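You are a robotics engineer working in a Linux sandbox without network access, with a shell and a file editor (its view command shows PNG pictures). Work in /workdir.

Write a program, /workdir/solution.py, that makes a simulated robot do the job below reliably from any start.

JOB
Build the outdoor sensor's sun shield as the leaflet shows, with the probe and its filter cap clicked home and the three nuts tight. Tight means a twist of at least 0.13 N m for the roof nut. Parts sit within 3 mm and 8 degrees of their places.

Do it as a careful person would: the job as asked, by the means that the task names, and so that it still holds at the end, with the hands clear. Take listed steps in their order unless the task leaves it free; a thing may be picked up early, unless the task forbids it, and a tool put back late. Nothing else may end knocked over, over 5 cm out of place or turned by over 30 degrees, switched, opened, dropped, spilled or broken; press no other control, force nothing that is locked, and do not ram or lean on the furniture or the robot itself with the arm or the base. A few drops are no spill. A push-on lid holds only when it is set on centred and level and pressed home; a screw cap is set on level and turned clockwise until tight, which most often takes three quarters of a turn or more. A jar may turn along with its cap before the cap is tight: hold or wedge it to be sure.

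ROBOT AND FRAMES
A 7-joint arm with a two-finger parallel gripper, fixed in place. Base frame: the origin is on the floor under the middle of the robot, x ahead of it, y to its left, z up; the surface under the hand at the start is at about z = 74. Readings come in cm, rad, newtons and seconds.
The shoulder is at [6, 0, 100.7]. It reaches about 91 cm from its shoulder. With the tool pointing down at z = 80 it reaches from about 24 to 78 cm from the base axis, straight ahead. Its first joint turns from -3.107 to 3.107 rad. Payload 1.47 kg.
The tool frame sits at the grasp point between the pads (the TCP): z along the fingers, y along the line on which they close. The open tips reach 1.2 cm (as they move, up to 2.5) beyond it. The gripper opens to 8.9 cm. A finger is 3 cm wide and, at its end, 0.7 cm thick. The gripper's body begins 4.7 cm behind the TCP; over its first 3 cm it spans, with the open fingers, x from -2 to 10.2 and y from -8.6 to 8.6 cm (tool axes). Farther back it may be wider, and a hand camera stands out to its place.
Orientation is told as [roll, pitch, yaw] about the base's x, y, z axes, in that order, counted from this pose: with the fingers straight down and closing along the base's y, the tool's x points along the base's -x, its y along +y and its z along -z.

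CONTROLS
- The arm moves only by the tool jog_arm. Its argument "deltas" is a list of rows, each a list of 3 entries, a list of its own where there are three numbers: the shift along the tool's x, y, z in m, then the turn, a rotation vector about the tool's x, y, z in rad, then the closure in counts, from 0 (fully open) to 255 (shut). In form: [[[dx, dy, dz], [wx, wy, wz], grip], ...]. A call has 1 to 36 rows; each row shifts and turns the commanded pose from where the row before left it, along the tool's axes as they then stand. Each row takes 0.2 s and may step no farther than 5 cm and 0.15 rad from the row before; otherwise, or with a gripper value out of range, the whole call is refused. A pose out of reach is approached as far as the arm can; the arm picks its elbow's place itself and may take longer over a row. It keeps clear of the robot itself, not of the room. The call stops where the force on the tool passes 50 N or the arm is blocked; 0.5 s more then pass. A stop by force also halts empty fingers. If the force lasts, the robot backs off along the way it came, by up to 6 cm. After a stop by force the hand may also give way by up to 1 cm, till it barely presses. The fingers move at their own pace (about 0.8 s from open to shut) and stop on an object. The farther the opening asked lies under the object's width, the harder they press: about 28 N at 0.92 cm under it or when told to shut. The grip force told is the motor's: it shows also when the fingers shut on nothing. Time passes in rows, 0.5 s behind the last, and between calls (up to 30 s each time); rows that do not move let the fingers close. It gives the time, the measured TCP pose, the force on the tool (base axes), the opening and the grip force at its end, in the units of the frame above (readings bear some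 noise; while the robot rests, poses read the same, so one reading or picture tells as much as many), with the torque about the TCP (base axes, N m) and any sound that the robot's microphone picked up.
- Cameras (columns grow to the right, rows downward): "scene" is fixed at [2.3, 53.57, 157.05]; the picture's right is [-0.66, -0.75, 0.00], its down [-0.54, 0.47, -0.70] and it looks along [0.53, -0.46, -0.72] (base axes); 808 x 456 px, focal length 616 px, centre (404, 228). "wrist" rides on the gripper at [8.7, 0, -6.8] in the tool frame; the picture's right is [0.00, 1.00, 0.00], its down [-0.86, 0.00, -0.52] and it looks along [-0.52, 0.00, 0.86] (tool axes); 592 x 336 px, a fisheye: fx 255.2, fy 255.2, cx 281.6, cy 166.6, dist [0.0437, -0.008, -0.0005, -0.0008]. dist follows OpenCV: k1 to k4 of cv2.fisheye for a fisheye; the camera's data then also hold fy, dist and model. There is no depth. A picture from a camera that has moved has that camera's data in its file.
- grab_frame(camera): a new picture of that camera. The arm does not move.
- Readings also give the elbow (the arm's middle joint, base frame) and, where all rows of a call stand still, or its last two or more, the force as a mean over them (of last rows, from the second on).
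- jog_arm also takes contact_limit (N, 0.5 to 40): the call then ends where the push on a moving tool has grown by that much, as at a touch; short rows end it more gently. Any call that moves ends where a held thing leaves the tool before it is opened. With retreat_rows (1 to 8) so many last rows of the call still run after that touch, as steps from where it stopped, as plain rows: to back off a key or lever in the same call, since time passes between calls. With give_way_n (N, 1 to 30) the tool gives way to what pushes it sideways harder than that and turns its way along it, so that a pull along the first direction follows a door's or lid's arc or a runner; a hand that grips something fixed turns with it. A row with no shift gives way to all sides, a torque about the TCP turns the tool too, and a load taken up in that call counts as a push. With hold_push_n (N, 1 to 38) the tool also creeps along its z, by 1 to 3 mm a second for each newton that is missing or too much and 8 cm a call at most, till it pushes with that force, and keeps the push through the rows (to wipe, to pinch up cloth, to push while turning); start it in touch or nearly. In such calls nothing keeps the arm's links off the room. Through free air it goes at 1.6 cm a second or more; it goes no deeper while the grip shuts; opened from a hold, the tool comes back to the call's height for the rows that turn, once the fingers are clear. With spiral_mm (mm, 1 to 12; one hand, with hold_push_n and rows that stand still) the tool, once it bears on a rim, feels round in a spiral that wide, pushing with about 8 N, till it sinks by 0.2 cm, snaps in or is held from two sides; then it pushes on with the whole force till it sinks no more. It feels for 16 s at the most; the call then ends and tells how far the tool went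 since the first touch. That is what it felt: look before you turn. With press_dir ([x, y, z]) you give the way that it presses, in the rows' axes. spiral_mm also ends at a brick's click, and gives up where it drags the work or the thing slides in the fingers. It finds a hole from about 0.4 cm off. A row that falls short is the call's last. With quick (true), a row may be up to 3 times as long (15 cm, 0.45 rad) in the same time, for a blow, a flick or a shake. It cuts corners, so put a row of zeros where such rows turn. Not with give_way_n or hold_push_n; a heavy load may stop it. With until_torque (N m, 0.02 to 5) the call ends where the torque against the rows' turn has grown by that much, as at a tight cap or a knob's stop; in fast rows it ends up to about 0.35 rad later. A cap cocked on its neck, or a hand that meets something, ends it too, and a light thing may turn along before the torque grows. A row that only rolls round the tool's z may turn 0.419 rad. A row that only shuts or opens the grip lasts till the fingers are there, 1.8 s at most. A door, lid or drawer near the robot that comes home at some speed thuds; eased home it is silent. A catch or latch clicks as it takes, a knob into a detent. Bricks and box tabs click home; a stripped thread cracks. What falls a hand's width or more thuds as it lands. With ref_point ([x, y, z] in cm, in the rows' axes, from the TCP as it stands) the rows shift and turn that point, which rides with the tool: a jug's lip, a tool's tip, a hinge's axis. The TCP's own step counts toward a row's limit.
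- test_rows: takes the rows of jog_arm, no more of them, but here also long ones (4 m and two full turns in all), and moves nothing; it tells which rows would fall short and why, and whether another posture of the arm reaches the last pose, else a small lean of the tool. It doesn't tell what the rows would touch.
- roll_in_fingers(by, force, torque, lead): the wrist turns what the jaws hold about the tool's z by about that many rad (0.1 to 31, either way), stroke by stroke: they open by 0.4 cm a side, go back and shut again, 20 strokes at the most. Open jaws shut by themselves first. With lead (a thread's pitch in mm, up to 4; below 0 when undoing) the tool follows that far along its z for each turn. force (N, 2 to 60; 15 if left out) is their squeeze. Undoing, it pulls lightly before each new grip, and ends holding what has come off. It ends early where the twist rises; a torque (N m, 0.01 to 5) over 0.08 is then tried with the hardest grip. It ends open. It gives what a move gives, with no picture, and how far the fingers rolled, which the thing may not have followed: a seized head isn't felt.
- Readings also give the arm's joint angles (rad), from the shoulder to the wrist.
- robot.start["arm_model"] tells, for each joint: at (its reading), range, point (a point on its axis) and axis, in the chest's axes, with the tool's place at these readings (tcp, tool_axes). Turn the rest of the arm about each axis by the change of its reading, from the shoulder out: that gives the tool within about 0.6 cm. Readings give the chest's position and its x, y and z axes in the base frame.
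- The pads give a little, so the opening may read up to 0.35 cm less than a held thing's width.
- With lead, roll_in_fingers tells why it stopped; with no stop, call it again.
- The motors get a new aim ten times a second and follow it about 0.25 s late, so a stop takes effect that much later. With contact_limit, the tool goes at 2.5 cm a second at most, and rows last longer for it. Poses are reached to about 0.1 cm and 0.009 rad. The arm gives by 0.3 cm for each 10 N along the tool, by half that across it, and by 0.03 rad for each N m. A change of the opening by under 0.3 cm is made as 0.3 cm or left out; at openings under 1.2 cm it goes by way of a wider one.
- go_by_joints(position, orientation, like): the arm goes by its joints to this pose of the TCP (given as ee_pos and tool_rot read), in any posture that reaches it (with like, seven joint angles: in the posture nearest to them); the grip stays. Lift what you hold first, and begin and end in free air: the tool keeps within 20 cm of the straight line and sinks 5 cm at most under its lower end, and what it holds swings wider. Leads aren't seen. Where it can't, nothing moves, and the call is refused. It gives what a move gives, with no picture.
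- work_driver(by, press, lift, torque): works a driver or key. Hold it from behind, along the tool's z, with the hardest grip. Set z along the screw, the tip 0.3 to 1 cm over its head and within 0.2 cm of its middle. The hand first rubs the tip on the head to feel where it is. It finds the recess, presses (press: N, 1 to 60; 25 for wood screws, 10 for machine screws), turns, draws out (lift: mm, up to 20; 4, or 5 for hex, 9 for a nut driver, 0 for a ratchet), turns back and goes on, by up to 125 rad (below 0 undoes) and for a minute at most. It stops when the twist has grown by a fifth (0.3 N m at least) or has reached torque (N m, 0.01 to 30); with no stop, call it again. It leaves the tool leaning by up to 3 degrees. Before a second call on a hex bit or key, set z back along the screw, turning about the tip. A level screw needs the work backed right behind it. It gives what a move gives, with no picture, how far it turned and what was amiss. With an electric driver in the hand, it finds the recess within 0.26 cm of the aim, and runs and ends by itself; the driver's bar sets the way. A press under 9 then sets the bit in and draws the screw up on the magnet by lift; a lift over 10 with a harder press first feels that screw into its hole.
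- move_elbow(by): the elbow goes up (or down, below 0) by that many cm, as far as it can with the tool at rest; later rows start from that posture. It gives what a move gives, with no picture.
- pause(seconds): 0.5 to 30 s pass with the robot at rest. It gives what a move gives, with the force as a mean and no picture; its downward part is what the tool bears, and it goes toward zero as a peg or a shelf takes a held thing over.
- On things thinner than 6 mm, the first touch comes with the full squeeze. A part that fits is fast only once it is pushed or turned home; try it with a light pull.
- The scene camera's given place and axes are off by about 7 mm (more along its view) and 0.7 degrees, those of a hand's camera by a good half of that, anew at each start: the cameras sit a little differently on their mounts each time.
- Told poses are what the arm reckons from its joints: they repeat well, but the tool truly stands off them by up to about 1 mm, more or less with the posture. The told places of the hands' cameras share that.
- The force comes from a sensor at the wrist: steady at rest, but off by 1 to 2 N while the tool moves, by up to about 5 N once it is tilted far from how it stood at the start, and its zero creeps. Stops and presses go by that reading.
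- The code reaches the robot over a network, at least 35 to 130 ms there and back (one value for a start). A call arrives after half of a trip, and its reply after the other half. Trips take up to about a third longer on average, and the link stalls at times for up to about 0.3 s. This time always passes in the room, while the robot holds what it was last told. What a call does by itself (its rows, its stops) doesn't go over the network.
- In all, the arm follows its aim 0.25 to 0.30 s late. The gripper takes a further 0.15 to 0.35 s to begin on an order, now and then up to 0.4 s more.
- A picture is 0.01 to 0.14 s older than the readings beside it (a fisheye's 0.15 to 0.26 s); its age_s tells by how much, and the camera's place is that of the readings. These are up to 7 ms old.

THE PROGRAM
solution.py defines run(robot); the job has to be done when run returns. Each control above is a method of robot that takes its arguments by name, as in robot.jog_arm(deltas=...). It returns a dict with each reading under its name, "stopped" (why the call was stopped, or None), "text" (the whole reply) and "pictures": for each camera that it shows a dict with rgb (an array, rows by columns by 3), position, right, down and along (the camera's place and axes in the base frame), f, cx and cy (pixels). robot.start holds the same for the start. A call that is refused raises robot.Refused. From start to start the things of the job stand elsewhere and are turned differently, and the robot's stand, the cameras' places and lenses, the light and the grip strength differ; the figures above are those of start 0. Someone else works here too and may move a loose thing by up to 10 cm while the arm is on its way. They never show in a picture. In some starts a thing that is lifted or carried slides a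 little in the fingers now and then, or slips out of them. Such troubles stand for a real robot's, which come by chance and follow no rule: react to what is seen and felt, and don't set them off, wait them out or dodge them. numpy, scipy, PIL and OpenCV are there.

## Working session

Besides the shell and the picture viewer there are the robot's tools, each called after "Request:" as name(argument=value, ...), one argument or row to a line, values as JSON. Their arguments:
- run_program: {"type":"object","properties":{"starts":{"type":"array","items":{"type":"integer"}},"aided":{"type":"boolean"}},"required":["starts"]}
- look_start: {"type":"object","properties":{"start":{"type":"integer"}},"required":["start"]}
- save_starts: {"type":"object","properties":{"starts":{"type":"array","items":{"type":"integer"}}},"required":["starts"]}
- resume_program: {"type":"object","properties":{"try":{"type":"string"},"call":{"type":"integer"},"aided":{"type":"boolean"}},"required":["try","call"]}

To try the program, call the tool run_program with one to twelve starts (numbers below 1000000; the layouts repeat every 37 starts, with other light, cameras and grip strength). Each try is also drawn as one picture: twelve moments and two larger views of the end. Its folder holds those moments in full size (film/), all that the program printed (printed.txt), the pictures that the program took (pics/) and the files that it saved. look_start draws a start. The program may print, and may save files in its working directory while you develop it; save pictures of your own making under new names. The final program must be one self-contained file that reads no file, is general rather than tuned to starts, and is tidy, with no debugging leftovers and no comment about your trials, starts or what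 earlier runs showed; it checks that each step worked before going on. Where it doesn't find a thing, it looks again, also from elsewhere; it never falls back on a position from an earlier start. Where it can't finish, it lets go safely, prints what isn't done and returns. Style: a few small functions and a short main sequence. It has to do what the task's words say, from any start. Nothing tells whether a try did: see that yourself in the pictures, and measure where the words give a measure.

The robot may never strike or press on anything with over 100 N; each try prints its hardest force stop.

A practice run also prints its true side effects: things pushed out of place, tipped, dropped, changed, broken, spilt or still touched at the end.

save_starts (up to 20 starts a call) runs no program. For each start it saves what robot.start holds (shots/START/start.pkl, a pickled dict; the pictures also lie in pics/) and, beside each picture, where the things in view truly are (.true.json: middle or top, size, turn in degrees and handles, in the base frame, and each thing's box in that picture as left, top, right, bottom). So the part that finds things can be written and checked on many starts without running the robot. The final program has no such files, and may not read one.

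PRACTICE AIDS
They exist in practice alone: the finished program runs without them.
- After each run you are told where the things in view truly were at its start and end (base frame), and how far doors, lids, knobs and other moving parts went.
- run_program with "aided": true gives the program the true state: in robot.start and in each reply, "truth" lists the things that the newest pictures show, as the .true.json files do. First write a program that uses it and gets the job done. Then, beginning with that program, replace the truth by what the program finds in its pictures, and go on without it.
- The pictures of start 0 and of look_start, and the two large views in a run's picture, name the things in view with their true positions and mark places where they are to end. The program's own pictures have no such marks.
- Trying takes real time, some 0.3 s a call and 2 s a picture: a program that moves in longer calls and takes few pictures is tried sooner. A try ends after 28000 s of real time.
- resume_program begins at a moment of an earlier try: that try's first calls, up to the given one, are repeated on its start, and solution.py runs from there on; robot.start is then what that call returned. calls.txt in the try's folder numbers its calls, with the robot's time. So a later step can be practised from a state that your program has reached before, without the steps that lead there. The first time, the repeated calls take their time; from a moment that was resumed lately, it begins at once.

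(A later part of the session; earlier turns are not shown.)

View /tmp/f1010.png

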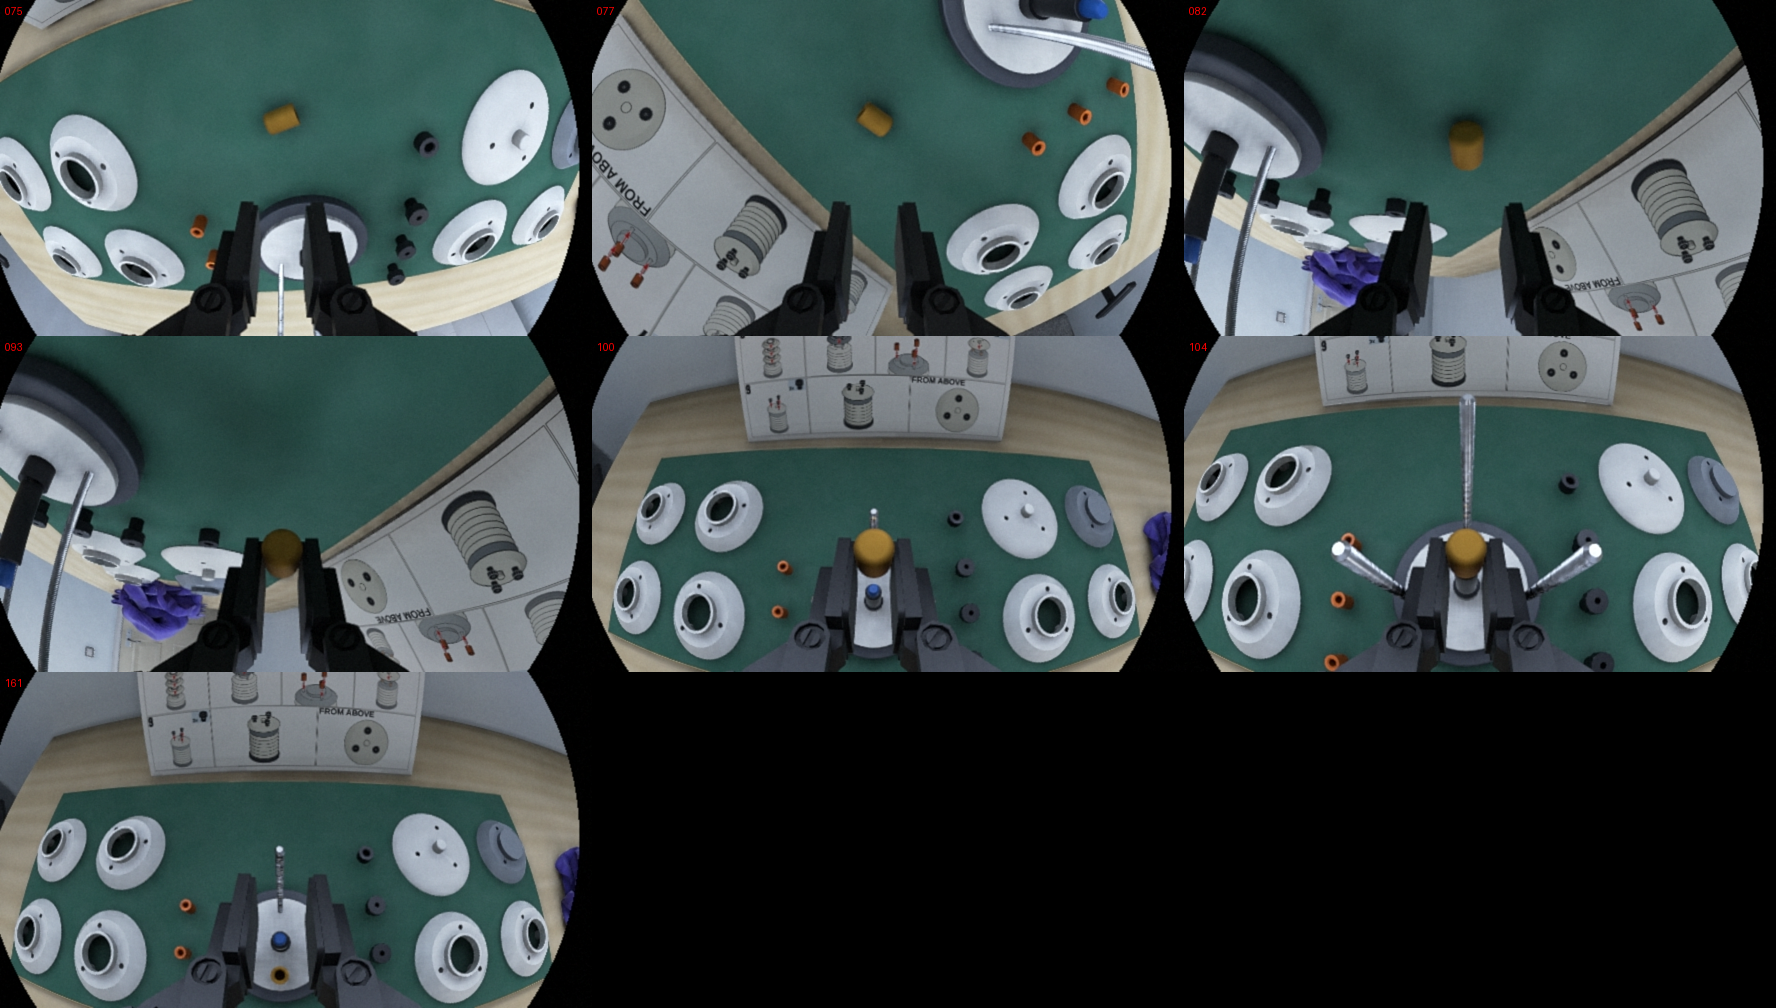

